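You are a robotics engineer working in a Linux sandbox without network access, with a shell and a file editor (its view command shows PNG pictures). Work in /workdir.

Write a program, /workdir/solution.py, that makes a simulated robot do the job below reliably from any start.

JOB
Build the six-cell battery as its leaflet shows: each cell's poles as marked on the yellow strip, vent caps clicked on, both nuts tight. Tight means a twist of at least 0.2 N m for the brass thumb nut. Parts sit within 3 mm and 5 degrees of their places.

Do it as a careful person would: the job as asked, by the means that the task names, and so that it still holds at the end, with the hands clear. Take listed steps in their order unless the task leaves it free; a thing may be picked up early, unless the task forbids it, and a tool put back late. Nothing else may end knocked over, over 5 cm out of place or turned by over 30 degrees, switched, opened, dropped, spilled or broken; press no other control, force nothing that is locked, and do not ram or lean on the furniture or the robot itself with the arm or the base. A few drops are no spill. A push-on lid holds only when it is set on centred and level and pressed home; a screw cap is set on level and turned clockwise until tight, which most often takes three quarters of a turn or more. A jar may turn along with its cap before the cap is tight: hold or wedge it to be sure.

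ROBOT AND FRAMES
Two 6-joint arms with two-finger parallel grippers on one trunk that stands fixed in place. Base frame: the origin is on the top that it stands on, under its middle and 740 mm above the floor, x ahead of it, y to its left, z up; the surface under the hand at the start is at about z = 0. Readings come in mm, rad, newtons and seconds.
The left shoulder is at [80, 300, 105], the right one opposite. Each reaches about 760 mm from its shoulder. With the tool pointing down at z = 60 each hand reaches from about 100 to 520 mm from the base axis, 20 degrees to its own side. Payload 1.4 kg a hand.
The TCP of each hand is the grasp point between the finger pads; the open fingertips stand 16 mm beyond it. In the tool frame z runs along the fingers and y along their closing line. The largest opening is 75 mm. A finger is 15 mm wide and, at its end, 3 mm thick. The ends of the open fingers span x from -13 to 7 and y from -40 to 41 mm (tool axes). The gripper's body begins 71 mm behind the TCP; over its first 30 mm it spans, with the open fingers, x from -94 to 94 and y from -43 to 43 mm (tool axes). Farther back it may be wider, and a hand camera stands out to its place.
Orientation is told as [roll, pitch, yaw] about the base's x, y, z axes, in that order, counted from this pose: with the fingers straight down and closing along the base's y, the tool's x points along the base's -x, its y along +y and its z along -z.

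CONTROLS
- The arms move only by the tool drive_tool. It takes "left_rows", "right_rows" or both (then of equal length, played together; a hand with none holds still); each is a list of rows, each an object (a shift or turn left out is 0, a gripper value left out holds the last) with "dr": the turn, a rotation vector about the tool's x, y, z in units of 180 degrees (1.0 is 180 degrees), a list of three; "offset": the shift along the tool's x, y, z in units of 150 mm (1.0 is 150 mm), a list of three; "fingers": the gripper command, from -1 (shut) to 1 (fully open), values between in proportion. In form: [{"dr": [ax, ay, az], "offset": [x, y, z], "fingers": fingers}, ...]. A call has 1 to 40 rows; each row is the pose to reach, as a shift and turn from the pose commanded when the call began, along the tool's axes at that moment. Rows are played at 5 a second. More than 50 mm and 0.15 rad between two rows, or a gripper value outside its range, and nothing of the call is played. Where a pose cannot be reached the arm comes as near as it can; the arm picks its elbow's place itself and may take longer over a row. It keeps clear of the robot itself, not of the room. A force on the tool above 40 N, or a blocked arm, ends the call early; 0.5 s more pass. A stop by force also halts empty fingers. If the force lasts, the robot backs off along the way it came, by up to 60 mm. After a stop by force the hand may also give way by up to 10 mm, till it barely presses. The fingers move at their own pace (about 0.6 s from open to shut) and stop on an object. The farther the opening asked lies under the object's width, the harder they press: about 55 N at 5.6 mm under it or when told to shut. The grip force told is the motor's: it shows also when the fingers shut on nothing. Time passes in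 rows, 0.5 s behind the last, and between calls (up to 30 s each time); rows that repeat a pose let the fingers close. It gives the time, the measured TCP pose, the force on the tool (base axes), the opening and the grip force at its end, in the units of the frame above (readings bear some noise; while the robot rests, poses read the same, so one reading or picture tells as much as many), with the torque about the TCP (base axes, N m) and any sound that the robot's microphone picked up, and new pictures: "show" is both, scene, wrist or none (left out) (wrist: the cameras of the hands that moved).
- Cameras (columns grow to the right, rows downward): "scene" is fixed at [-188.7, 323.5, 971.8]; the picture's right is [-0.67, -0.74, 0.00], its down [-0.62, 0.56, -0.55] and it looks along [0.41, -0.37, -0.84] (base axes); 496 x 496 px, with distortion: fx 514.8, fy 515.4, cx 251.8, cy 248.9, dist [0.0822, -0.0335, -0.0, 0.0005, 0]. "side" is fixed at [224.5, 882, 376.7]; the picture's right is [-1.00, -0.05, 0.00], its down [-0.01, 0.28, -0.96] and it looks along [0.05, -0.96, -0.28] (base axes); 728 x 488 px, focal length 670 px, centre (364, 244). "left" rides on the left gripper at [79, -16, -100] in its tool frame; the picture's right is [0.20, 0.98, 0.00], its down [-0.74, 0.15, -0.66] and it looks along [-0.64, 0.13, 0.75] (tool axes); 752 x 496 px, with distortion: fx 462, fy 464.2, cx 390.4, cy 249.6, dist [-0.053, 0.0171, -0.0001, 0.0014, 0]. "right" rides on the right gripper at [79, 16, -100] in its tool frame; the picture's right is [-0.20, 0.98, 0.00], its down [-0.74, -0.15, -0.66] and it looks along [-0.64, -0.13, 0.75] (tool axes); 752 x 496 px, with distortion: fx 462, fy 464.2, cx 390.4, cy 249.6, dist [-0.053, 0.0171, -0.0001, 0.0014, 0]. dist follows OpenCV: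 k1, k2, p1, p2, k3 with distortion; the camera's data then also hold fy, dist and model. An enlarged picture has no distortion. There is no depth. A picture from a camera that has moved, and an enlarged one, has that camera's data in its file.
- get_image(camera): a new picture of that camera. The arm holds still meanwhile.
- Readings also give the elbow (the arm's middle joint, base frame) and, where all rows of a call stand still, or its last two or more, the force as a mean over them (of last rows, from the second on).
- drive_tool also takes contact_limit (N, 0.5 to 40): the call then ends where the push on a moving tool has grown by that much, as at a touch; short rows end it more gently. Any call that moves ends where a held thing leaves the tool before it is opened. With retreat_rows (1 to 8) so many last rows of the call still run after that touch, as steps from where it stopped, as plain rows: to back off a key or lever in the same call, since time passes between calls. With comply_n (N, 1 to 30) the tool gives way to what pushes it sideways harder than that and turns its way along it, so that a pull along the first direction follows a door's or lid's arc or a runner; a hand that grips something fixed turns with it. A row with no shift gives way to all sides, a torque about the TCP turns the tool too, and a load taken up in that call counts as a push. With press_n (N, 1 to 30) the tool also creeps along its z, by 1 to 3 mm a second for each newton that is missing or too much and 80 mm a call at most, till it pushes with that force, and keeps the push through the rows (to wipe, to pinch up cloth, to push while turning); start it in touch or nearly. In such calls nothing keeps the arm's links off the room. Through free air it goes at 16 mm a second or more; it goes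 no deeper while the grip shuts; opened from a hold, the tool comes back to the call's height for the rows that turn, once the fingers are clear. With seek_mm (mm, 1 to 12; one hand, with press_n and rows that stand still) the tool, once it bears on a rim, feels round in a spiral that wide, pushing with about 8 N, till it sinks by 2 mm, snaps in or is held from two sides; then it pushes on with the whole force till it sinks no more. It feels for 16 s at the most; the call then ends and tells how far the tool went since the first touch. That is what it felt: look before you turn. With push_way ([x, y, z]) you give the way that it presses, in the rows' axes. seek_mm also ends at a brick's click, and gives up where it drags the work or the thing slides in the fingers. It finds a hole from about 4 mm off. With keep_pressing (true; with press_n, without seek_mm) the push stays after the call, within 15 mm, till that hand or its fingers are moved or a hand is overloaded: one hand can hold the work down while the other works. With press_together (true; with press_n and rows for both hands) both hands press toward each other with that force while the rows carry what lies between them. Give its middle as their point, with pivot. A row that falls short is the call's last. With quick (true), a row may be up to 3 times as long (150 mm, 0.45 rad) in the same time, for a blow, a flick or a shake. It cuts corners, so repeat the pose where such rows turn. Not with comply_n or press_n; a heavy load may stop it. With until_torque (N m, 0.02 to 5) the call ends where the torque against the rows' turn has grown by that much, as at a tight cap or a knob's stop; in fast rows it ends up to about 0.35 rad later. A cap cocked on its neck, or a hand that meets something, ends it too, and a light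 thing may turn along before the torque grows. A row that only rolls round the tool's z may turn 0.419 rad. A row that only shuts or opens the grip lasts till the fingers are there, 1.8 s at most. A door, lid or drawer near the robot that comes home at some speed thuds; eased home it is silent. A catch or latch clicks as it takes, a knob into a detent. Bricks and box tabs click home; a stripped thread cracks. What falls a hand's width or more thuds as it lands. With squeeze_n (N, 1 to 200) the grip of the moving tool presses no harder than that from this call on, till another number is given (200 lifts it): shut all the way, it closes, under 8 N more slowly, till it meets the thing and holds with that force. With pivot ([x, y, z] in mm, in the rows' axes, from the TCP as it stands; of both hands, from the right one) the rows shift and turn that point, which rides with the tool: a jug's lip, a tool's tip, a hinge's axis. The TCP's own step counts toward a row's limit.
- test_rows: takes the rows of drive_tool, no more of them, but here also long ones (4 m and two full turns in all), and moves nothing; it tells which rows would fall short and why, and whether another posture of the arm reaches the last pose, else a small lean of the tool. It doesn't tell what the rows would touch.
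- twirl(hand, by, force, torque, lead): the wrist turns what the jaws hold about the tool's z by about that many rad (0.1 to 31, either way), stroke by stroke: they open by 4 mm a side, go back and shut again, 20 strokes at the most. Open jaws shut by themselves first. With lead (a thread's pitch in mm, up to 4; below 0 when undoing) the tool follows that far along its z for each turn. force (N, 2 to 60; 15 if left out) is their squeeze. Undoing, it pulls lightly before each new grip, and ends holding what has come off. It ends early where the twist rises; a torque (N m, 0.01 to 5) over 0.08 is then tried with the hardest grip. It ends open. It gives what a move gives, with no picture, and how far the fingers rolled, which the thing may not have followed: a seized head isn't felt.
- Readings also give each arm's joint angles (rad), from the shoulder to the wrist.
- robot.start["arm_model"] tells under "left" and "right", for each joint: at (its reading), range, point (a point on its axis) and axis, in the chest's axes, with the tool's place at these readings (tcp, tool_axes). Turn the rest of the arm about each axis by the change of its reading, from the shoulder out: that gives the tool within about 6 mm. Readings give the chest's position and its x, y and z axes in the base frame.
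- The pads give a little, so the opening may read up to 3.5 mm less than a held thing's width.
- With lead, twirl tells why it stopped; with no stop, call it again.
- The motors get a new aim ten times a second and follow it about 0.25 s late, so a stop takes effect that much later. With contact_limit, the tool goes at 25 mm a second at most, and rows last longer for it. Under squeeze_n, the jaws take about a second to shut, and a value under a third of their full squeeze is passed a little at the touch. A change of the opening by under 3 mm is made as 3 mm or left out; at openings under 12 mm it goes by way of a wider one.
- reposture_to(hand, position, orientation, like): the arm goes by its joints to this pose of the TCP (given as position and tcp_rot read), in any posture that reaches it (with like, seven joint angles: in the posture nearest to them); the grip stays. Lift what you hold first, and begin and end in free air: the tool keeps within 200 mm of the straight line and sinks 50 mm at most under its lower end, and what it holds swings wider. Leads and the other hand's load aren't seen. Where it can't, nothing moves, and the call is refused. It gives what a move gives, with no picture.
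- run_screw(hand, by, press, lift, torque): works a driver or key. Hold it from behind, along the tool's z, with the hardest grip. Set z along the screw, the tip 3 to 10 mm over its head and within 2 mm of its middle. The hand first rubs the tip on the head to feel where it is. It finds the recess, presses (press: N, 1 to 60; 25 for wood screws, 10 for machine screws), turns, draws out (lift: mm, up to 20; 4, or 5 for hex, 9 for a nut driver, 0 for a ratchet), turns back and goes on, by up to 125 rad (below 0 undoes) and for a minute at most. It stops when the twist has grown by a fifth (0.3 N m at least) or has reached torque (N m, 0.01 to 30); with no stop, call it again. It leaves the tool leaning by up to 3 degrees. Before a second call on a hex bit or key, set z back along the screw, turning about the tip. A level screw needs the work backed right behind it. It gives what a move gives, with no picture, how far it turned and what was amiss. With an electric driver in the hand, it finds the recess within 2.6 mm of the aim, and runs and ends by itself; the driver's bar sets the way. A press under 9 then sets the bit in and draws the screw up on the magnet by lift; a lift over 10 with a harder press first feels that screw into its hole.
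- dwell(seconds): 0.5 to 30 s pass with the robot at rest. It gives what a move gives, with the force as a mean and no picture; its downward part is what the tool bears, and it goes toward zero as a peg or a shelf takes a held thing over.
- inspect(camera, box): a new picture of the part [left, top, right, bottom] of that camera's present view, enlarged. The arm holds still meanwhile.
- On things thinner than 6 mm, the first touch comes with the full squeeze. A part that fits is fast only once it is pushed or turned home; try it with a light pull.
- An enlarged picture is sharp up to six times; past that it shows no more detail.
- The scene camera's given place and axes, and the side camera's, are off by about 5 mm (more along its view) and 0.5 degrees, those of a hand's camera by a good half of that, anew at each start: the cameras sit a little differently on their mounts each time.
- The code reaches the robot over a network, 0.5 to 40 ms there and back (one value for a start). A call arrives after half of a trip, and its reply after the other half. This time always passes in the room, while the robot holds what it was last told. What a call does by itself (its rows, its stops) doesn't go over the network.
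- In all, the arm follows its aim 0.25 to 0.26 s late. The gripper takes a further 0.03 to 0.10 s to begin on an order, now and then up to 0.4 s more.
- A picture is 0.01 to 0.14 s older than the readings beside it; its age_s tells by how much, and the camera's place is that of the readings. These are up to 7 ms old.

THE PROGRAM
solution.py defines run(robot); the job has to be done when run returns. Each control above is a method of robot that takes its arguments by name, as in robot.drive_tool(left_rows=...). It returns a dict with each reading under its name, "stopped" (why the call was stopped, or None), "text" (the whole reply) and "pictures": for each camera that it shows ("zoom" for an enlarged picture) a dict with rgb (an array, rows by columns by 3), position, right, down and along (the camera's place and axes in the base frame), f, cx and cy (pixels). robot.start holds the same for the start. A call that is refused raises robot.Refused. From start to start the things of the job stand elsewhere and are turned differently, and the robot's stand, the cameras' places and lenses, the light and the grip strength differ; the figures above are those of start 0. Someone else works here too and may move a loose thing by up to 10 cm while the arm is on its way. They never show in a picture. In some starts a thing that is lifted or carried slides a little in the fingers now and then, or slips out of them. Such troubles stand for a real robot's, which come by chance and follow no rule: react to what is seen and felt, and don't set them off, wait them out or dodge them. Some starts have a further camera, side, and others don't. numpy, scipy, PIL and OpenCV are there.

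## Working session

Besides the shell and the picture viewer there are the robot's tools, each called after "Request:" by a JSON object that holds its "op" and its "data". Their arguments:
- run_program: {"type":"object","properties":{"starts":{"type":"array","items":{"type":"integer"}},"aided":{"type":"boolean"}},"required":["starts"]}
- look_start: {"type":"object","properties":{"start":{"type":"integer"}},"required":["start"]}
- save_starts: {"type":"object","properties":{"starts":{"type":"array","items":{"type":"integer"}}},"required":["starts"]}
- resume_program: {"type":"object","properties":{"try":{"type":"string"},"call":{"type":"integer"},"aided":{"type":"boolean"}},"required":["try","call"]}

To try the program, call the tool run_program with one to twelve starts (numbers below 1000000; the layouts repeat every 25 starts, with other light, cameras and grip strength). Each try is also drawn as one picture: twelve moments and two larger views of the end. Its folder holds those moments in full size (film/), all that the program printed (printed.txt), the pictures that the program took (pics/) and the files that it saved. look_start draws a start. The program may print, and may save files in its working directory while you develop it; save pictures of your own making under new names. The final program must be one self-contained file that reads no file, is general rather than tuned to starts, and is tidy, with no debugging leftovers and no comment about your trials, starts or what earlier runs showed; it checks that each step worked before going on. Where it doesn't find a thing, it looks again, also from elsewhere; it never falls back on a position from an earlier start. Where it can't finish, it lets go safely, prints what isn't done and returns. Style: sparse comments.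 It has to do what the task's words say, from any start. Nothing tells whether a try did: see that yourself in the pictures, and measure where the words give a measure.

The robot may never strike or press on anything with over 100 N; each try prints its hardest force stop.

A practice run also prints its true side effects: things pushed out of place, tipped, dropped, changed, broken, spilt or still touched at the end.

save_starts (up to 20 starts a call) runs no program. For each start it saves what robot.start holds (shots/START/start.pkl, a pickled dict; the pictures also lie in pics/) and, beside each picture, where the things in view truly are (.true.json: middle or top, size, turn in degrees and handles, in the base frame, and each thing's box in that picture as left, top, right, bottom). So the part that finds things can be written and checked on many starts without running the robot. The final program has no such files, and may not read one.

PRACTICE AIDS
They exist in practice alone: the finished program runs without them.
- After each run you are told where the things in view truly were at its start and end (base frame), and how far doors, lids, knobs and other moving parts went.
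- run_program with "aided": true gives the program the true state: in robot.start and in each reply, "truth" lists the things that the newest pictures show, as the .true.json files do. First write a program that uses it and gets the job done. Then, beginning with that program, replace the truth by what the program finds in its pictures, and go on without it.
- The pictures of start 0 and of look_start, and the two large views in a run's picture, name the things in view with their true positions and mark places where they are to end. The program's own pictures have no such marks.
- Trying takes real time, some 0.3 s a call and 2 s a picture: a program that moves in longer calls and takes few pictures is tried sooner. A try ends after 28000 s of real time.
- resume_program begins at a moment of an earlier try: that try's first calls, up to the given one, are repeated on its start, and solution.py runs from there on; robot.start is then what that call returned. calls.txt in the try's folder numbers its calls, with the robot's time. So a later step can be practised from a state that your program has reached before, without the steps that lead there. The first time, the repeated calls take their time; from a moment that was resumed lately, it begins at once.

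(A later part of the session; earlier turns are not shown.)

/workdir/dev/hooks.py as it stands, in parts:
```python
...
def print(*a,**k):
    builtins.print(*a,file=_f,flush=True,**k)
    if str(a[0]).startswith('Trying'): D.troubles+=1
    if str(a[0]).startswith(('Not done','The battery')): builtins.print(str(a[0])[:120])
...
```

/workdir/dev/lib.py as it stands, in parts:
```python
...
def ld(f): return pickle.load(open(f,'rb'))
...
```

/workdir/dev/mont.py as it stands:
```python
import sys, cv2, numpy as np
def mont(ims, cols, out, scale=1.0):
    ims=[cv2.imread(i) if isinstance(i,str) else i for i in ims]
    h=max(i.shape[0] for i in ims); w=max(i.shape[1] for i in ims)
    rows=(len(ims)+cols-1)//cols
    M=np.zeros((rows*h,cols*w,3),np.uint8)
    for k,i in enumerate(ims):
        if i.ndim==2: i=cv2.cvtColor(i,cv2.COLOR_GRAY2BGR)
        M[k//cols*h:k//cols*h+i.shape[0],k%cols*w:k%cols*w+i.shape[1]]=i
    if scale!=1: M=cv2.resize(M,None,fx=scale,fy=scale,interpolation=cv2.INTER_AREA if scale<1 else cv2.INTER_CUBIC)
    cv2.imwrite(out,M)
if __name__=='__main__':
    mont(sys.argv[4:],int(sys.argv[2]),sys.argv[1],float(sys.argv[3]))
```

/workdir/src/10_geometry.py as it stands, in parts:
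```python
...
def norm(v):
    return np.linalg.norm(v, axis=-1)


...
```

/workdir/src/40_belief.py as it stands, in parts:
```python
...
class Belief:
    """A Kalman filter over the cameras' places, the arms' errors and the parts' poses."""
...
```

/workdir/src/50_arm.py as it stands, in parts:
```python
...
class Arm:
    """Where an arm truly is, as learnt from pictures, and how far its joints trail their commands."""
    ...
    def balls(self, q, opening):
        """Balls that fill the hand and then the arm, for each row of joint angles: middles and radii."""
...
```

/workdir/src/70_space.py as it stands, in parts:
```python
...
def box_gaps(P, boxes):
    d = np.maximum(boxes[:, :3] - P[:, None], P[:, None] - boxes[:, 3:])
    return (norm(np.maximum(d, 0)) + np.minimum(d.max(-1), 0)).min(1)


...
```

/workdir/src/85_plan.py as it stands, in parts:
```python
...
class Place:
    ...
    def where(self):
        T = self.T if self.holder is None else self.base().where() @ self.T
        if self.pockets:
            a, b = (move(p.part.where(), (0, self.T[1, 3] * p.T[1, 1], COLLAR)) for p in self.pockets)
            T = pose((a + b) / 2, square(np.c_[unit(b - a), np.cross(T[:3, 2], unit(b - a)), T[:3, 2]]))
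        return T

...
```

```bash
cd /workdir && cat dev/hooks.py dev/t40.py dev/t49.py dev/mk.sh dev/ed.py dev/sum.sh; ls dev
```

```text
# ======== dev hooks
import pickle, time, os, traceback, gzip
np.set_printoptions(precision=2, suppress=True, linewidth=200)
import sys, types, builtins
_m=types.ModuleType('sol'); sys.modules['sol']=_m
for _k,_v in list(globals().items()):
    if isinstance(_v,type) and _v.__module__==__name__: _v.__module__='sol'; setattr(_m,_k,_v)
_f=open('log.txt','w')
def print(*a,**k):
    builtins.print(*a,file=_f,flush=True,**k)
    if str(a[0]).startswith('Trying'): D.troubles+=1
    if str(a[0]).startswith(('Not done','The battery')): builtins.print(str(a[0])[:120])
class D: troubles=0; patience=9; most=1900; n=0; t=0; pics=0; save=True; truth=None; verbose=True; t0=time.time(); log=[]; tints=[]
def canvas(v):
    im=np.clip(v.rgb[:,:,::-1],0,255).astype(np.uint8).copy(); im[v.clear==0]=im[v.clear==0]//2+np.uint8([40,0,40]); return im
def draw(im,v,fit,txt):
    if not hasattr(fit,'line'): return
    uv=v.pixels(move(fit.T,fit.line.P))
    for p,h in zip(uv,fit.hit): cv2.circle(im,tuple(int(x) for x in np.round(p*16)),13,(0,255,0) if h>.5 else (255,0,255),-1,cv2.LINE_AA,4)
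    cv2.putText(im,txt,tuple(int(x) for x in uv.mean(0)+[10,-10]),0,.5,(255,255,0) if fit.good else (0,0,255),1,cv2.LINE_AA)
class Spy:
    def __init__(s,r): s.r=r; s.start=r.start; s.Refused=r.Refused
    def __getattr__(s,k):
        f=getattr(s.r,k)
        def g(**kw):
            r=f(**kw); D.n+=1; D.t=r.get('time_s',D.t); D.last=r
            if r.get('truth'): D.truth=r['truth']
            if r.get('stopped'): print('   STOP',D.n,r['stopped'])
            for l in r['text'].split('\n'):
                if 'sound' in l.lower() or 'heard' in l.lower(): print('   SOUND',D.n,l[:150])
            return r
        return g
def wrapm(cls,name):
    def deco(f):
        old=getattr(cls,name); setattr(cls,name,lambda s,*a,**k:f(old,s,*a,**k))
    return deco
FITS={}
@wrapm(World,'fit')
def _(old,s,view,camera,thing,*a):
    f=old(s,view,camera,thing,*a)
    if hasattr(f,'line') and not view.fixed and f.hit.mean()>.6 and f.count>20 and norm(f.T[:3,3])<260:
        uv,n,_=f.line.project(view,f.T); k=np.nonzero(f.hit>.7)[0][::3]; D.tints.append(np.c_[f.line.inner[k],tint(view.at(view.rgb,(uv-2.5*n)[k]))].astype(np.float16))
    if thing not in FITS or f.score>FITS[thing].score or f.good: FITS[thing]=f
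    return f
@wrapm(World,'forget')
def _(old,s,t): print('   forget',t.kind,t.where()[:3,3]); return old(s,t)
@wrapm(World,'enter')
def _(old,s,t): print('   found',t.kind,t.middle()[:2].round(),'z %.0f up'%t.middle()[2],t.where()[2,:3],'%.2f'%t.fit.score,'call',D.n); return old(s,t)
@wrapm(Rig,'take_in')
def _(old,s,view,*a,**k):
    FITS.clear(); r=old(s,view,*a,**k)
    if D.save:
        im=canvas(view)
        for t,f in FITS.items(): draw(im,view,f,'%s %.2f'%(t.kind[:3],f.score))
        cv2.putText(im,str(D.n),(5,20),0,.7,(255,255,255),2); cv2.imwrite('v%04d.jpg'%D.n,im,[1,80])
    if D.verbose: print('   look',D.n,'S' if view.fixed else 'W',' '.join('%s%s%.0f'%(t.kind[:3],'=' if f.good else '!',100*f.score) for t,f in FITS.items()))
    return r
@wrapm(Rig,'drive')
def _(old,s,arm,C,**k):
    q,c=arm.q.copy(),arm.aimed.copy(); b=(arm.band.copy(),arm.sag(arm.q).copy())
    try: return old(s,arm,C,**k)
    finally: D.log.append(dict(n=D.n,t=D.t,arm=arm.name,q0=q,c0=c,C=np.array(C)[-4:],rows=len(C),q=arm.q.copy(),band=b[0],sag=b[1],F=arm.force,Tq=arm.torque,w=arm.width,held=arm.held and arm.held.kind))
@wrapm(Rig,'settle')
def _(old,s,arm,goal,point,within,*a,**k):
    e=lambda:np.r_[move(goal,point)-move(arm.where(),point),turn_of(goal@inv(arm.where()))/DEG]; e0=e(); n=D.n; r=old(s,arm,goal,point,within,*a,**k)
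    if D.verbose: print('   settle',n,D.n-n,e0.round(1),'->',e().round(1),r)
    return r
def dump(obj,name):
    rig=getattr(obj,'rig',obj); r=rig.robot; rig.robot=None
    for v in rig.frames.values(): v.rgb=v.code=None
    try: pickle.dump((obj,D.n),gzip.open(name,"wb",1))
    finally: rig.robot=r
def save_world(rig,robot):
    W=rig.world
    pickle.dump(robot.start.get('truth'),open('truth.pkl','wb'))
    pickle.dump(dict(things=[(t.kind,t.where()) for t in W.shown()],floor=W.floor.__dict__,strip=W.strip,marks=W.marks,arms=[dict(stand=a.stand.T,bend=a.bend.value,mount=a.mount.T) for a in rig.arms]),open('world.pkl','wb'))
def tell(cls,name,fmt):
    @wrapm(cls,name)
    def _(old,s,*a,**k):
        t=time.process_time(); n=D.n
        r=old(s,*a,**k); x=fmt(s,r,*a)
        if x is not None: print('  %s %d-%d %.1fs'%(name,n,D.n,time.process_time()-t),x)
        return r
def tiltof(T): return np.degrees(np.arcsin(np.clip(-T[2,0],-1,1)))
tell(Planner,'choose',lambda s,r,*a:'none' if r[0]==np.inf else 'cost %.1f %s %s at %s -> %s'%(r[0],r[1].name,r[2].kind,r[2].where()[:2,3].round(),[(p.name,*p.where()[:2,3].round().tolist(),round(lean(p.T)/DEG)) if p.holder is None else p.name for p in r[3]]))
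tell(Job,'hold',lambda s,r,arm,p:'w %.1f q %s'%(arm.width,arm.q))
tell(Job,'take',lambda s,r,arm,p,l:'w %.1f in hand %s %s'%(arm.width,p.T[:3,3],p.T[:3,2]))
tell(Job,'insert',lambda s,r,arm,p,pl,seat:'%s %s off %s rel %s F %s q %s'%(pl.name,r,np.array(s.offset(p,seat())),p.where()[:3,3]-seat()[:3,3],arm.force,arm.q))
tell(Job,'check',lambda s,r,arm,p,pl,t:'%s off %s rel %s'%(pl.name,np.array(s.offset(p,pl.where()@t)),(inv(pl.where())@p.where())[:3,3]))
tell(Space,'route',lambda s,r,*a:'margin %.0f'%(r[1]*18) if r[1]<1 else None)
@wrapm(Job,'advance')
def _(old,s):
    if D.n>D.most or D.troubles>D.patience: raise SystemError('too long')
    dump(s,'job%04d.pkl'%D.n); print('ADVANCE',D.n,'t=%.0f'%D.t,'cpu=%.0f'%time.process_time(),'done',sum(bool(p.part) for l in s.steps for p in l),'things',len(s.world.things)); return old(s)
def resumed(robot,path):
    job,D.n=pickle.load(gzip.open(path)); job.rig.robot=Spy(robot)
    for t in job.world.things: t.shape=SHAPES[t.kind]; t.__dict__.setdefault('misses',0); t.__dict__.setdefault('sightings',5)
    for a in job.rig.arms: a.__dict__.setdefault('adrift',False)
    job.world.__dict__.setdefault('upsets',[]); job.__dict__.setdefault('doubt',False); job.__dict__.setdefault('whole',set(FALLEN)); job.planner.__dict__.setdefault('barred',[]); job.planner.__dict__.setdefault('askew',False)
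    for l in job.steps:
        for p in l: p.__dict__.setdefault('rest',p.T)
    for i,t in list(enumerate(job.world.things))[::-1]:
        if t.holder is None and any(o.kind==t.kind and norm(o.middle()-t.middle())<8 for o in job.world.things[:i]): job.world.things.remove(t); t.drop()
    want=[float(l.split()[1]) for l in open(os.path.dirname(path)+'/calls.txt') if l.split()[0]==str(D.n)][0]; D.t=robot.start['time_s']
    if abs(want-D.t)>.25: raise SystemError('replay diverged %.1f %.1f'%(want,D.t))
    for a in job.rig.arms: a.read(robot.start)
    return job
def play(job):
    try:
        try: job.build()
        except Trouble as e: print('Giving up:',e); builtins.print('Giving up:',e)
        job.finish()
    except Exception as e: print(traceback.format_exc()); builtins.print(repr(e))
    print('END',D.n,D.t,'real %.0f'%(time.time()-D.t0)); finish(job)
TQ=[]
@wrapm(Job,'torque')
def _(old,s,*a):
    r=old(s,*a); TQ.append(r); return r
def _w(s,r,arm,nut,*a):
    t=np.array(TQ); TQ.clear(); return 'torque %.2f h %.2f %s'%(r,nut.T[2,3]-NUT_SEAT,(100*t).round().astype(int))
tell(Job,'wring',_w)
tell(Planner,'stroke',lambda s,r,*a:'%s %d deg tilt %.0f'%(r[0].name,5*len(r[1])-5,tiltof(r[1][0])))
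@wrapm(Job,'screw')
def _(old,s,p,l):
    dump(s,'job%04d.pkl'%D.n); print('SCREW',p.name,l,D.n,D.t); return old(s,p,l)
@wrapm(Job,'recover')
def _(old,s):
    dump(s,'job%04d.pkl'%D.n); print('RECOVER',D.n,D.t,[(a.name,a.where()[:3,3].round(),a.width) for a in s.rig.arms if abs(a.q-a.rest).max()>.1]); return old(s)
def finish(job):
    pickle.dump(D.log,open('log.pkl','wb')); dump(job,'end.pkl')
    if D.tints: np.save('tints.npy',np.vstack(D.tints))
@wrapm(Job,'watch')
def _(old,s,arm,part,place):
    r=old(s,arm,part,place)
    if place.holder and part.kind in ('cover','nut'):
        b=place.base().guess(); c=s.belief.cov((b@(inv(b.T)@part.where())).inv()@part.guess()); d=np.sqrt(np.diag(c)); n=nudge_of(inv(place.where())@part.where())
        print('   watch',r,'sd',d[:3],d[3:]/DEG,'rel',n[:3],n[3:]/DEG)
    return r
from lib import *
import json,collections
class R0:
    def __init__(s,st): s.start=ld(f'/workdir/shots/{st}/start.pkl')
    def get_image(s,camera): return s.start
def mk(st):
    job=Job(R0(st)); rig=job.rig; W=job.world
    v=rig.picture(); 
    W.find(v,rig.scene.guess,['leaflet'])
    tr={}
    for f in glob.glob(f'/workdir/shots/{st}/pics/*.true.json'):
        for t in json.load(open(f))['things']: tr[(t['name'],*t['centre'])]=t
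    for kind,T in truth(tr.values()):
        t=Thing(job.belief,kind,T,spread(1,1)); t.fit=True; W.things.append(t)
    W.floor.take(v,rig.scene.T,W.unhidden(v,rig.scene.T))
    for t in W.things:
        if t.kind!='leaflet':
            a=W.floor.near(t,15+0.6*min(t.shape.hi[2],110)); W.floor.votes[a]=np.maximum(W.floor.votes[a],1)
    W.floor.survey()
    for a in rig.arms: a.q=PARK.copy(); a.aimed=PARK.copy()
    return job
if __name__=='__main__':
  for st in sys.argv[1:]:
    job=mk(st); W=job.world; rig=job.rig; P=job.planner
    print('==',st,'missing',{k:COUNT[k]-len(W.all(k)) for k in W.missing()},'floor',W.floor.lo,W.floor.hi,'carrier',[(t.T[:2,3],round(yaw_of(t.T)/DEG)) for t in W.all('carrier')],flush=True)
    if not W.all('carrier'): continue
    W.strip=9; W.marks[0]=9*(-1)**np.arange(6)
    job.lay_out()
    for places in job.steps:
        for _ in range(14):
            op=[p for p in places if not p.part]
            if not op: break
            if not W.loose(op[0].kind):
                k=op[0]; t=Thing(job.belief,k.kind,np.eye(4),spread(1,1)); W.things.append(t); t.holder=k.base(); t.T=inv(t.holder.where())@k.where(); k.part=t; continue
            t=time.time(); cost,arm,part,targets,later=job.loosely(lambda:P.choose(W.loose(op[0].kind),op)); t=time.time()-t
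            if np.isinf(cost):
                print('  INF',op[0].name,[p.T[:2,3] for p in W.loose(op[0].kind)]); 
                k=op[0]; t=W.loose(k.kind)[0]; t.holder=k.base(); t.T=inv(t.holder.where())@k.where(); k.part=t; continue
            grips=P.grips(part); c=P.at_part(arm,part)+later; s,g=np.unravel_index(c.argmin(),c.shape); G=grips.poses[g]; T0=part.where()@grips.turns[s]; note=''
            try:
                arm.opening=min(grips.widths[g]+22,75); rises=P.rises(part.kind,0)
                Q=job.line(arm,T0,G,rises); arm.q=PARK.copy(); m=job.space.route(arm,Q[2])[1]
                arm.q=Q[-1]; arm.opening=0; arm.width=arm.gripped=grips.widths[g]; part.holder=arm; part.T=inv(G); arm.held=part
                costs={pl:P.at_place(arm,pl,part)[:,0] for pl in targets}; pl=min(costs,key=lambda p:costs[p].min())
                if np.isinf(costs[pl].min()):
                    note+=' SETDOWN'; pl=job.loosely(lambda:P.relay(arm,part,0,P.ends(op)))[1]; costs={pl:P.at_place(arm,pl,part)[:,0]}
                T=pl.where()@GRIPS[part.kind].turns[costs[pl].argmin()]
                Q=job.line(arm,T,G,P.rises(part.kind,pl.entry)); m2=job.space.route(arm,Q[-1])[1]
                if min(m,m2)<0.5: note+=' margins %.0f %.0f'%(18*m,18*m2)
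            except Exception as e:
                note+=' FAIL '+repr(e); pl=op[0]; T=pl.where()
            arm.held=None; arm.q=PARK.copy()
            if cost>9 or note or P.spare<8: print('  %.1fs cost %.1f'%(t,cost),arm.name,part.kind,T0[:2,3].round(),'->',pl.name,pl.where()[:2,3].round(),'w',grips.widths[g],'tilt',grips.tilts[g],'spare',P.spare,'askew'*P.askew,note,flush=True)
            part.holder=pl.base(); part.T=T if pl.holder is None else inv(part.holder.where())@T
            if pl.holder is None: part.moves+=1
            else: pl.part=part
    for pl in job.steps[-1]:
        try: a,poses=P.stroke(pl.part,pl.where()@pose(-THREAD_START*Z)); print('  stroke',a.name,5*len(poses),end='')
        except Trouble as e: print('  STROKE',e,end='')
    print(flush=True)
from lib import *
import collections
from scipy.optimize import minimize
exec(open('r_probe.py').read())
start=ld('../shots/1/start.pkl'); arm=Arm(Belief(),start,'right')
S1,OK1=ld('self.pkl'); S2,OK2=ld('self2.pkl'); S=np.vstack([S1,S2]); OK=np.vstack([OK1,OK2])[::2]
def pre(Q):
    P,r=arm.balls(Q,35.); return P,r
def gap(x,D,full=False):
    P,r=D; hand=len(r)-14; r=r.copy(); r[85]+=x[0]; r[76:79]+=x[9]; r[64:76]+=x[10]; r[86]+=x[11]
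    Ph=P[:,:hand]
    upper=(norm(Ph[:,:,None]-P[:,None,-6:])-r[-6:]-x[1:7]).min(2)-r[:hand]
    foot=box_gaps((abs(Ph-arm.chain.base*(1,1,0))).reshape(-1,3),np.array([[-99,-199,-50,38+x[7],108+x[12],54+x[8]]])).reshape(len(P),-1)-r[:hand]
    pole=(norm(P[:,:,None]-POLE_BALLS[:,:3])-POLE_BALLS[:,3]-np.interp(POLE_BALLS[:,2],(15,85,300),x[13:16])).min(2)-r
    return np.array([upper.min(1),foot.min(1),pole.min(1)])
A=pre(S); x=np.r_[np.zeros(13),-8,-12,-15]
def cost(x): return np.abs(gap(x,A).min(0)).clip(0,12).mean()+.002*x@x/10
r=minimize(cost,x,method='Powell',options=dict(maxfev=700,xtol=.3,ftol=.003)); print(r.x.round(1),r.fun)
G=gap(r.x,A)
for k in range(3): m=G.argmin(0)==k; print(k,m.sum(),np.percentile(G[k,m],[0,5,25,50,75,95,99,100]))
print(POLE_BALLS)
x=r.x
for n in (12,24,36):
  for name,G in (('plain',GRIPS['cap']),('askew',ASKEW['cap'])):
    turns=np.array([flat(0,0,a*2*np.pi/n) for a in range(n)]); o=[]
    for p in ((130,-338),(134,-303),(-10,-291)):
        Ts=(flat(*p)@turns[:,None]@G.poses).reshape(-1,4,4); Q,room=arm.chain.solve(Ts); Q2,r2=arm.chain.solve(pose(17*Z)@Ts); ok=np.minimum(room,r2)>.06
        g=np.minimum(gap(x,pre(Q[ok])),gap(x,pre(Q2[ok]))).min(0); i=np.argsort(-g)[:3]; o.append((g[i].round(),G.tilts[np.nonzero(ok)[0][i]%len(G.poses)]))
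    print(n,name,o)
#!/bin/bash
# mk.sh [extra dev files]: builds solution.py
cd /workdir; cat src/*.py > solution.py; for f in "$@"; do cat dev/$f.py >> solution.py; done; python3 -m py_compile solution.py && wc -l solution.py
def sub(f,a,b,n=1):
    f='/workdir/'+f; s=open(f).read(); assert a in s,(f,a); open(f,'w').write(s.replace(a,b,n))
def cut(f,a,b,new=''):
    f='/workdir/'+f; s=open(f).read(); i=s.index(a); j=len(s) if b is None else s.index(b,i+1); open(f,'w').write(s[:i]+new+s[j:])
#!/bin/bash
for d in /workdir/runs/$1; do echo "== $(basename $d)"; grep -h "Trying\|Giving\|STOP\|Not done\|The battery\|^END\|Error\|RECOVER\|insert.* False\|heard: [^s]\|not back" $d/log.txt | cut -c1-${2:-170}; done
armerr.pkl
col1.py
col2.py
colours.pkl
dims1.py
dims2.py
dims3.py
e1.py
e10.py
e11.py
e2.py
e3.py
e4.py
e5.py
e6.py
e7.py
e8.py
e9.py
ed.py
ex0.py
ex1.py
fin0.py
fin1.py
hooks.py
kin0.py
leaf.py
lib.py
ls.py
m1.png
m2.png
mk.sh
mont.py
mounts.pkl
p1.py
p2.py
p3.py
p4.py
p5.py
p6.py
p7.py
pk.py
plot.py
r_job.py
r_probe.py
r_res.py
r_self.py
r_survey.py
r_under.py
replay.py
self.pkl
self2.pkl
sum.sh
t1.py
t10.py
t11.py
t12.py
t13.py
t14.py
t15.py
t16.py
t17.py
t18.py
t19.py
t2.py
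t20.py
t21.py
t22.py
t23.py
t3.py
t30.py
t31.py
t32.py
t4.py
t40.py
t41.py
t42.py
t43.py
t44.py
t45.py
t46.py
t47.py
t48.py
t49.py
t5.py
t6.py
t7.py
t8.py
t9.py
tints.py
top.py
v0.py
vs.py
why.py
```

```bash
cd /workdir/dev && cat lib.py r_probe.py r_job.py r_res.py t41.py t42.py t43.py replay.py; export OMP_NUM_THREADS=1; time python3 t49.py
```

```text
import sys,glob,pickle,time,os
sys.path.insert(0,'/workdir/dev')
_upto=os.environ.get('UPTO','99')
for _f in sorted(glob.glob('/workdir/src/*.py')):
    if os.path.basename(_f)[:2]<=_upto: exec(compile(open(_f).read(),_f,'exec'))
from mont import mont
np.set_printoptions(precision=2,suppress=True,linewidth=170)
def ld(f): return pickle.load(open(f,'rb'))
KIND={'blue cell carrier':'carrier','wet cell':'cell','cell link':'link','vent cap':'cap','clear cover':'cover'}
def truth(tr): return [(KIND.get(t['name'],'nut'),flat(*t['centre'][:2],t['yaw']*DEG)) for t in tr]
def canvas(v): 
    im=np.clip(v.rgb[:,:,::-1],0,255).astype(np.uint8).copy(); im[v.clear==0]=im[v.clear==0]//2+np.uint8([60,0,60]); return im
def draw(im,v,fit,txt=None,k=1):
    if not hasattr(fit,'line'): return
    uv=(v.pixels(move(fit.T,fit.line.P))+.5)*k-.5
    for p,h in zip(uv,fit.hit): cv2.circle(im,tuple(np.round(p*16).astype(int)),13,(0,255,0) if h>.5 else (255,0,255),-1,cv2.LINE_AA,4)
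    cv2.putText(im,txt or '%.2f'%fit.score,tuple(uv.mean(0).astype(int)+[10,-10]),0,.5,(255,255,0),1,cv2.LINE_AA)
import types,gzip
_m=types.ModuleType('sol'); sys.modules['sol']=_m; _m.__dict__.update(globals())
def ldz(f):
    try: return pickle.load(gzip.open(f))
    except gzip.BadGzipFile: return ld(f)
def own(arm,Q):
    P,r=arm.balls(Q,30.); hand=len(r)-14
    upper=(norm(P[:, :hand, None] - P[:, None, -6:]) - r[-6:]).min(2)-r[:hand]
    foot=box_gaps((abs(P[:, :hand] - arm.chain.base * (1, 1, 0))).reshape(-1, 3), Space.FOOT).reshape(len(P), -1)-r[:hand]
    pole=(norm(P[:,:,None]-POLE_BALLS[:,:3])-POLE_BALLS[:,3]).min(2)-r
    return np.array([upper.min(1),foot.min(1),pole.min(1)+18]).T
def run(robot):
    rig=Rig(robot); rig.wake(); rig.arms[1].mount.T=camera_mount(-1); out=[]; rng=np.random.default_rng(0)
    arm=Arm(Belief(),robot.start,'right'); real=rig.arms[1]
    G=Grips('cap',[(0,16,5)],(-60,-50,-40,-30,-20,-10,0,15,30,43),slants=(-40,-30,-20,-10,0,10,20,30,40))
    turns=np.array([flat(0,0,a*DEG) for a in range(0,360,10)])
    for p,slew,most in (((130,-338),-0.5,200),((134,-303),0,200),((100,0),1.2,150),((75,-40),1.2,150),((-10,-291),2.4,300)):
        q0=np.r_[slew,-0.3,1.75,1.2,0,0]; rig.glide(real,[np.r_[real.q[0],-.5,1.7,1.2,0,0],np.r_[slew,-.5,1.7,1.2,0,0],q0])
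        Ts=(flat(*p)@turns[:,None]@G.poses).reshape(-1,4,4); Q,room=arm.chain.solve(Ts); ok=np.nonzero(room>.03)[0]
        g=own(arm,Q[ok]).min(1); ok=ok[(g>-14)&(g<12)]; print(p,len(ok),(g>0).sum(),g.max())
        for i in rng.permutation(ok)[:most]:
            d=unit((Ts[i][:3,3]-(arm.chain.base if abs(p[1])>100 else 0))*(1,1,0))
            L=np.array([pose(k*(50*d+25*Z))@Ts[i] for k in np.linspace(1,-.3,27)]); Ql,rl=arm.chain.solve(L)
            if rl[:21].min()<0.005: continue
            mid=np.r_[Ql[0,0],q0[1:4],Ql[0,4:]]
            C=np.vstack([np.linspace(real.aimed,mid,6)[1:],np.linspace(mid,Ql[0],7)[1:-1],Ql])
            try: r=robot.test_rows(right_rows=real.rows(C))
            except robot.Refused as e: print('ref',e); continue
            out.append((p,C,r['text']))
    pickle.dump(out,open('probe.pkl','wb'))
def run(robot): play(Job(Spy(robot)))
def run(robot):
    D.most=1300
    play(resumed(robot,'/workdir/runs/030_start2/job0276.pkl'))
from t40 import *
st=sys.argv[1]; job=mk(st); W=job.world; rig=job.rig; P=job.planner
print([a.chain.base for a in rig.arms], rig.arms[1].chain.low, rig.arms[1].chain.high)
kind=sys.argv[2]; p=np.array(sys.argv[3:5],float); part=min(W.all(kind),key=lambda t:norm(t.where()[:2,3]-p))
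print([(t.kind,t.T[:2,3]) for t in W.things if norm(t.T[:2,3]-p)<200])
names=['own','table','walls','clutter','other','pole']
for P.spare,P.askew in ((8.0, False), (4.0, False), (6.0, True), (1.0, False), (1.0, True)):
  for arm in rig.arms:
    grips=P.grips(part); c=P.at_part(arm,part)
    for i in np.argsort(c.ravel())[:5]:
        s,g=np.unravel_index(i,c.shape)
        if np.isinf(c[s,g]): break
        Q=job.line(arm,part.where()@grips.turns[s],grips.poses[g],P.rises(kind,0)); arm.opening=grips.widths[g]+22
        gp=job.space.gaps(arm,Q,arm.opening,skip=part)
        try: r=job.space.route(arm,Q[2])[1]
        except Trouble: r=None
        print(P.spare,P.askew,arm.name,'%.1f'%c[s,g],grips.tilts[g],Q[2],gp.min(1).round(1),gp.argmin(1),r)
from replay import *
for f in sys.argv[1:]:
    job=load(f); job.planner.__dict__.setdefault('askew',False); P=job.planner
    places=next(l for ps in job.steps if (l:=[p for p in ps if not p.part]))
    t=time.time(); cost,arm,part,targets,later=job.loosely(lambda:P.choose(job.world.loose(places[0].kind),places))
    print(f,time.time()-t,cost,part and np.isfinite(cost) and (arm.name,part.kind,part.T[:3,3],[(p.name,p.where()[:3,3]) for p in targets]),P.spare,P.askew)
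from replay import *
job=load(sys.argv[1]); P=job.planner; W=job.world
kind=sys.argv[2]; p=np.array(sys.argv[3:5],float); part=min(W.all(kind),key=lambda t:norm(t.where()[:2,3]-p))
print([(t.kind,t.where()[:3,3],round(yaw_of(t.where())/DEG)) for t in W.things if norm(t.where()[:2,3]-p)<300],W.floor.lo,W.floor.hi)
names=['own','table','walls','clutter','other','pole']
for askew in (False,True):
  P.askew=askew
  for arm in job.rig.arms:
    grips=P.grips(part); rises=P.rises(kind,0); out=[]
    for s,S in enumerate(grips.turns):
        for g,G in enumerate(grips.poses):
            T=part.where()@S; q,room=arm.solve(T@G)
            if room<0: continue
            Q,le=arm.column(T[None],G[None],rises); gp=job.space.gaps(arm,Q[0],grips.widths[g]+4,None,part); k=gp.min(0).argmin()
            out.append((gp.min(),arm.name,askew,s,grips.tilts[g],round(float(room),2),q,(le[0]/DEG).round(),gp.min(1).round(1),names[k] if k<6 else k))
    for o in sorted(out,key=lambda o:-o[0])[:4]: print(*o)
from lib import *
import json
class Fake:
    def __init__(s,d):
        s.d=d; calls=[l.split() for l in open(d+'/calls.txt') if l.split()[0].isdigit()]
        s.log=ld(d+'/log.pkl'); first=s.log[0]['n']
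        ns=[int(c[0]) for c in calls if c[3] in('get_image','inspect') and int(c[0])>=first-1]
        fs=sorted(glob.glob(d+'/pics/*.png'),key=lambda f:int(os.path.basename(f).split('_')[0])); fs=[f for f in fs if not os.path.basename(f).startswith('000')]
        s.files=dict(zip(ns[::-1],fs[::-1])); s.n=None
    def shot(s):
        f=s.files[s.n]; j=json.load(open(f[:-4]+'.json')); j['rgb']=cv2.imread(f)[:,:,::-1]; return j
    def get_image(s,camera): return dict(pictures={camera:s.shot()})
    def inspect(s,camera,box): return dict(pictures=dict(zoom=s.shot()))
    def goto(s,job,n):
        s.n=n; job.rig.robot=s; last=None
        for a in job.rig.arms:
            e=[l for l in s.log if l['arm']==a.name and l['n']<n]
            if e:
                if abs(a.q-e[-1]['q']).max()>2e-4: a.slack.fade(0.); a.slack.T=np.eye(4); a.slack.loosen(a.SLACK)
                a.q,a.width=e[-1]['q'],e[-1]['w']
        name=os.path.basename(s.files[n])[:-4].split('_',1)[1]
        return {a.name:a for a in job.rig.arms}.get(name)
def load(f):
    job,n=ldz(f)
    for t in job.world.things: t.shape=SHAPES[t.kind]; t.__dict__.setdefault('misses',0); t.__dict__.setdefault('sightings',5)
    job.world.__dict__.setdefault('upsets',[])
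    for a in job.rig.arms: a.__dict__.setdefault('adrift',False)
    return job
[ -9.1   5.9   6.6   5.4   0.   -0.    0.    2.8   2.8  -8.5  -3.6  -5.7  -2.9   3.9  -5.3 -16.2] 3.143976327060195
0 1068 [-8.34 -5.18 -2.22 -0.05  2.18  6.01  8.73 11.82]
1 255 [-19.67  -6.54  -2.33  -0.11   2.41   6.15   9.63  13.15]
2 370 [-16.17  -9.36  -4.09  -0.18   2.98   8.32  11.14  15.46]
[[  -2.     0.    15.    60. ]
 [  -5.     0.    85.    44. ]
 [ -19.5    0.   138.5   42.8]
 [ -34.     0.   192.    41.6]
 [ -48.5    0.   245.5   40.4]
 [ -63.     0.   299.    39.2]
 [ -77.5    0.   352.5   38. ]
 [ -92.     0.   406.    36.8]
 [-106.5    0.   459.5   35.6]
 [-121.     0.   513.    34.4]
 [-135.5    0.   566.5   33.2]
 [-150.     0.   620.    32. ]]
12 plain [(array([8., 8., 5.]), array([-45, -45, -30])), (array([12., 11.,  2.]), array([-45, -45, -45])), (array([8., 7., 3.]), array([-45, -45, -30]))]
12 askew [(array([22., 17., 14.]), array([-45, -30, -45])), (array([26., 18., 18.]), array([-45, -45, -45])), (array([14., 13., 13.]), array([-45, -30, -45]))]
24 plain [(array([10.,  8.,  8.]), array([-45, -45, -45])), (array([14., 12., 11.]), array([-45, -45, -45])), (array([10.,  8.,  7.]), array([-45, -45, -45]))]
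24 askew [(array([22., 18., 17.]), array([-45, -30, -45])), (array([26., 22., 21.]), array([-45, -30, -45])), (array([14., 13., 13.]), array([-45, -30, -45]))]
36 plain [(array([11.,  9.,  8.]), array([-45, -45, -45])), (array([14., 13., 12.]), array([-45, -45, -45])), (array([9., 9., 8.]), array([-45, -45, -45]))]
36 askew [(array([22., 19., 19.]), array([-45, -30, -45])), (array([26., 23., 23.]), array([-45, -30, -45])), (array([16., 14., 13.]), array([-45, -45, -30]))]
real	4m37.593s
user	3m16.962s
sys	1m15.539s
```

```bash
cd /workdir/dev && cat > t50.py <<'E'
from lib import *
from scipy.optimize import least_squares
start=ld('../shots/1/start.pkl'); arm=Arm(Belief(),start,'right')
S1,OK1=ld('self.pkl'); S2,OK2=ld('self2.pkl'); S=np.vstack([S1,S2])
P,r0=arm.balls(S,35.); hand=len(r0)-14
a,d=P[:,-6,None],(P[:,-1]-P[:,-6])[:,None]
t=np.clip(((P[:,:hand]-a)*d).sum(-1)/264**2,0,1); U=norm(P[:,:hand]-a-t[...,None]*d)
Pb=abs(P[:,:hand]-arm.chain.base*(1,1,0)).reshape(-1,3)
H=np.hypot(P[...,0]-np.interp(P[...,2],(85,620),(-4,-150)),P[...,1])
def gap(x):
    r=r0.copy(); r[:hand]*=np.where(r[:hand]>12.5,x[0],1)
    up=U-np.interp(t,(0,.6,1),x[1:4])-r[:hand]
    foot=box_gaps(Pb,np.array([[-99,-199,-50,*x[4:7]]])).reshape(len(P),-1)-r[:hand]
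    pole=H-np.interp(P[...,2],(30,80,300),x[7:10])-r
    return np.array([up.min(1),foot.min(1),pole.min(1)])
x=np.r_[.72,49,34,42,41,105,57,64,40,24]
f=least_squares(lambda y:np.r_[gap(y).min(0),(y-x)*.3],x,loss='soft_l1',f_scale=3,max_nfev=15,diff_step=.01); print(f.x)
G=gap(f.x)
for k in range(3): m=G.argmin(0)==k; print(k,m.sum(),np.percentile(G[k,m],[0,5,25,50,75,95,99,100]))
E
export OMP_NUM_THREADS=1; time python3 t50.py
```

```text
[  0.51  51.66  30.93  42.    40.78 105.59  57.8   64.78  40.93  15.25]
0 1064 [-8.55 -4.93 -2.06 -0.22  2.29  6.13  8.43 11.93]
1 256 [-18.49  -6.78  -2.55  -0.46   2.4    7.3   10.34  13.12]
2 373 [-16.57  -9.68  -3.96  -0.22   4.28   9.61  14.59  18.31]
real	0m5.699s
user	0m5.322s
sys	0m0.328s
```

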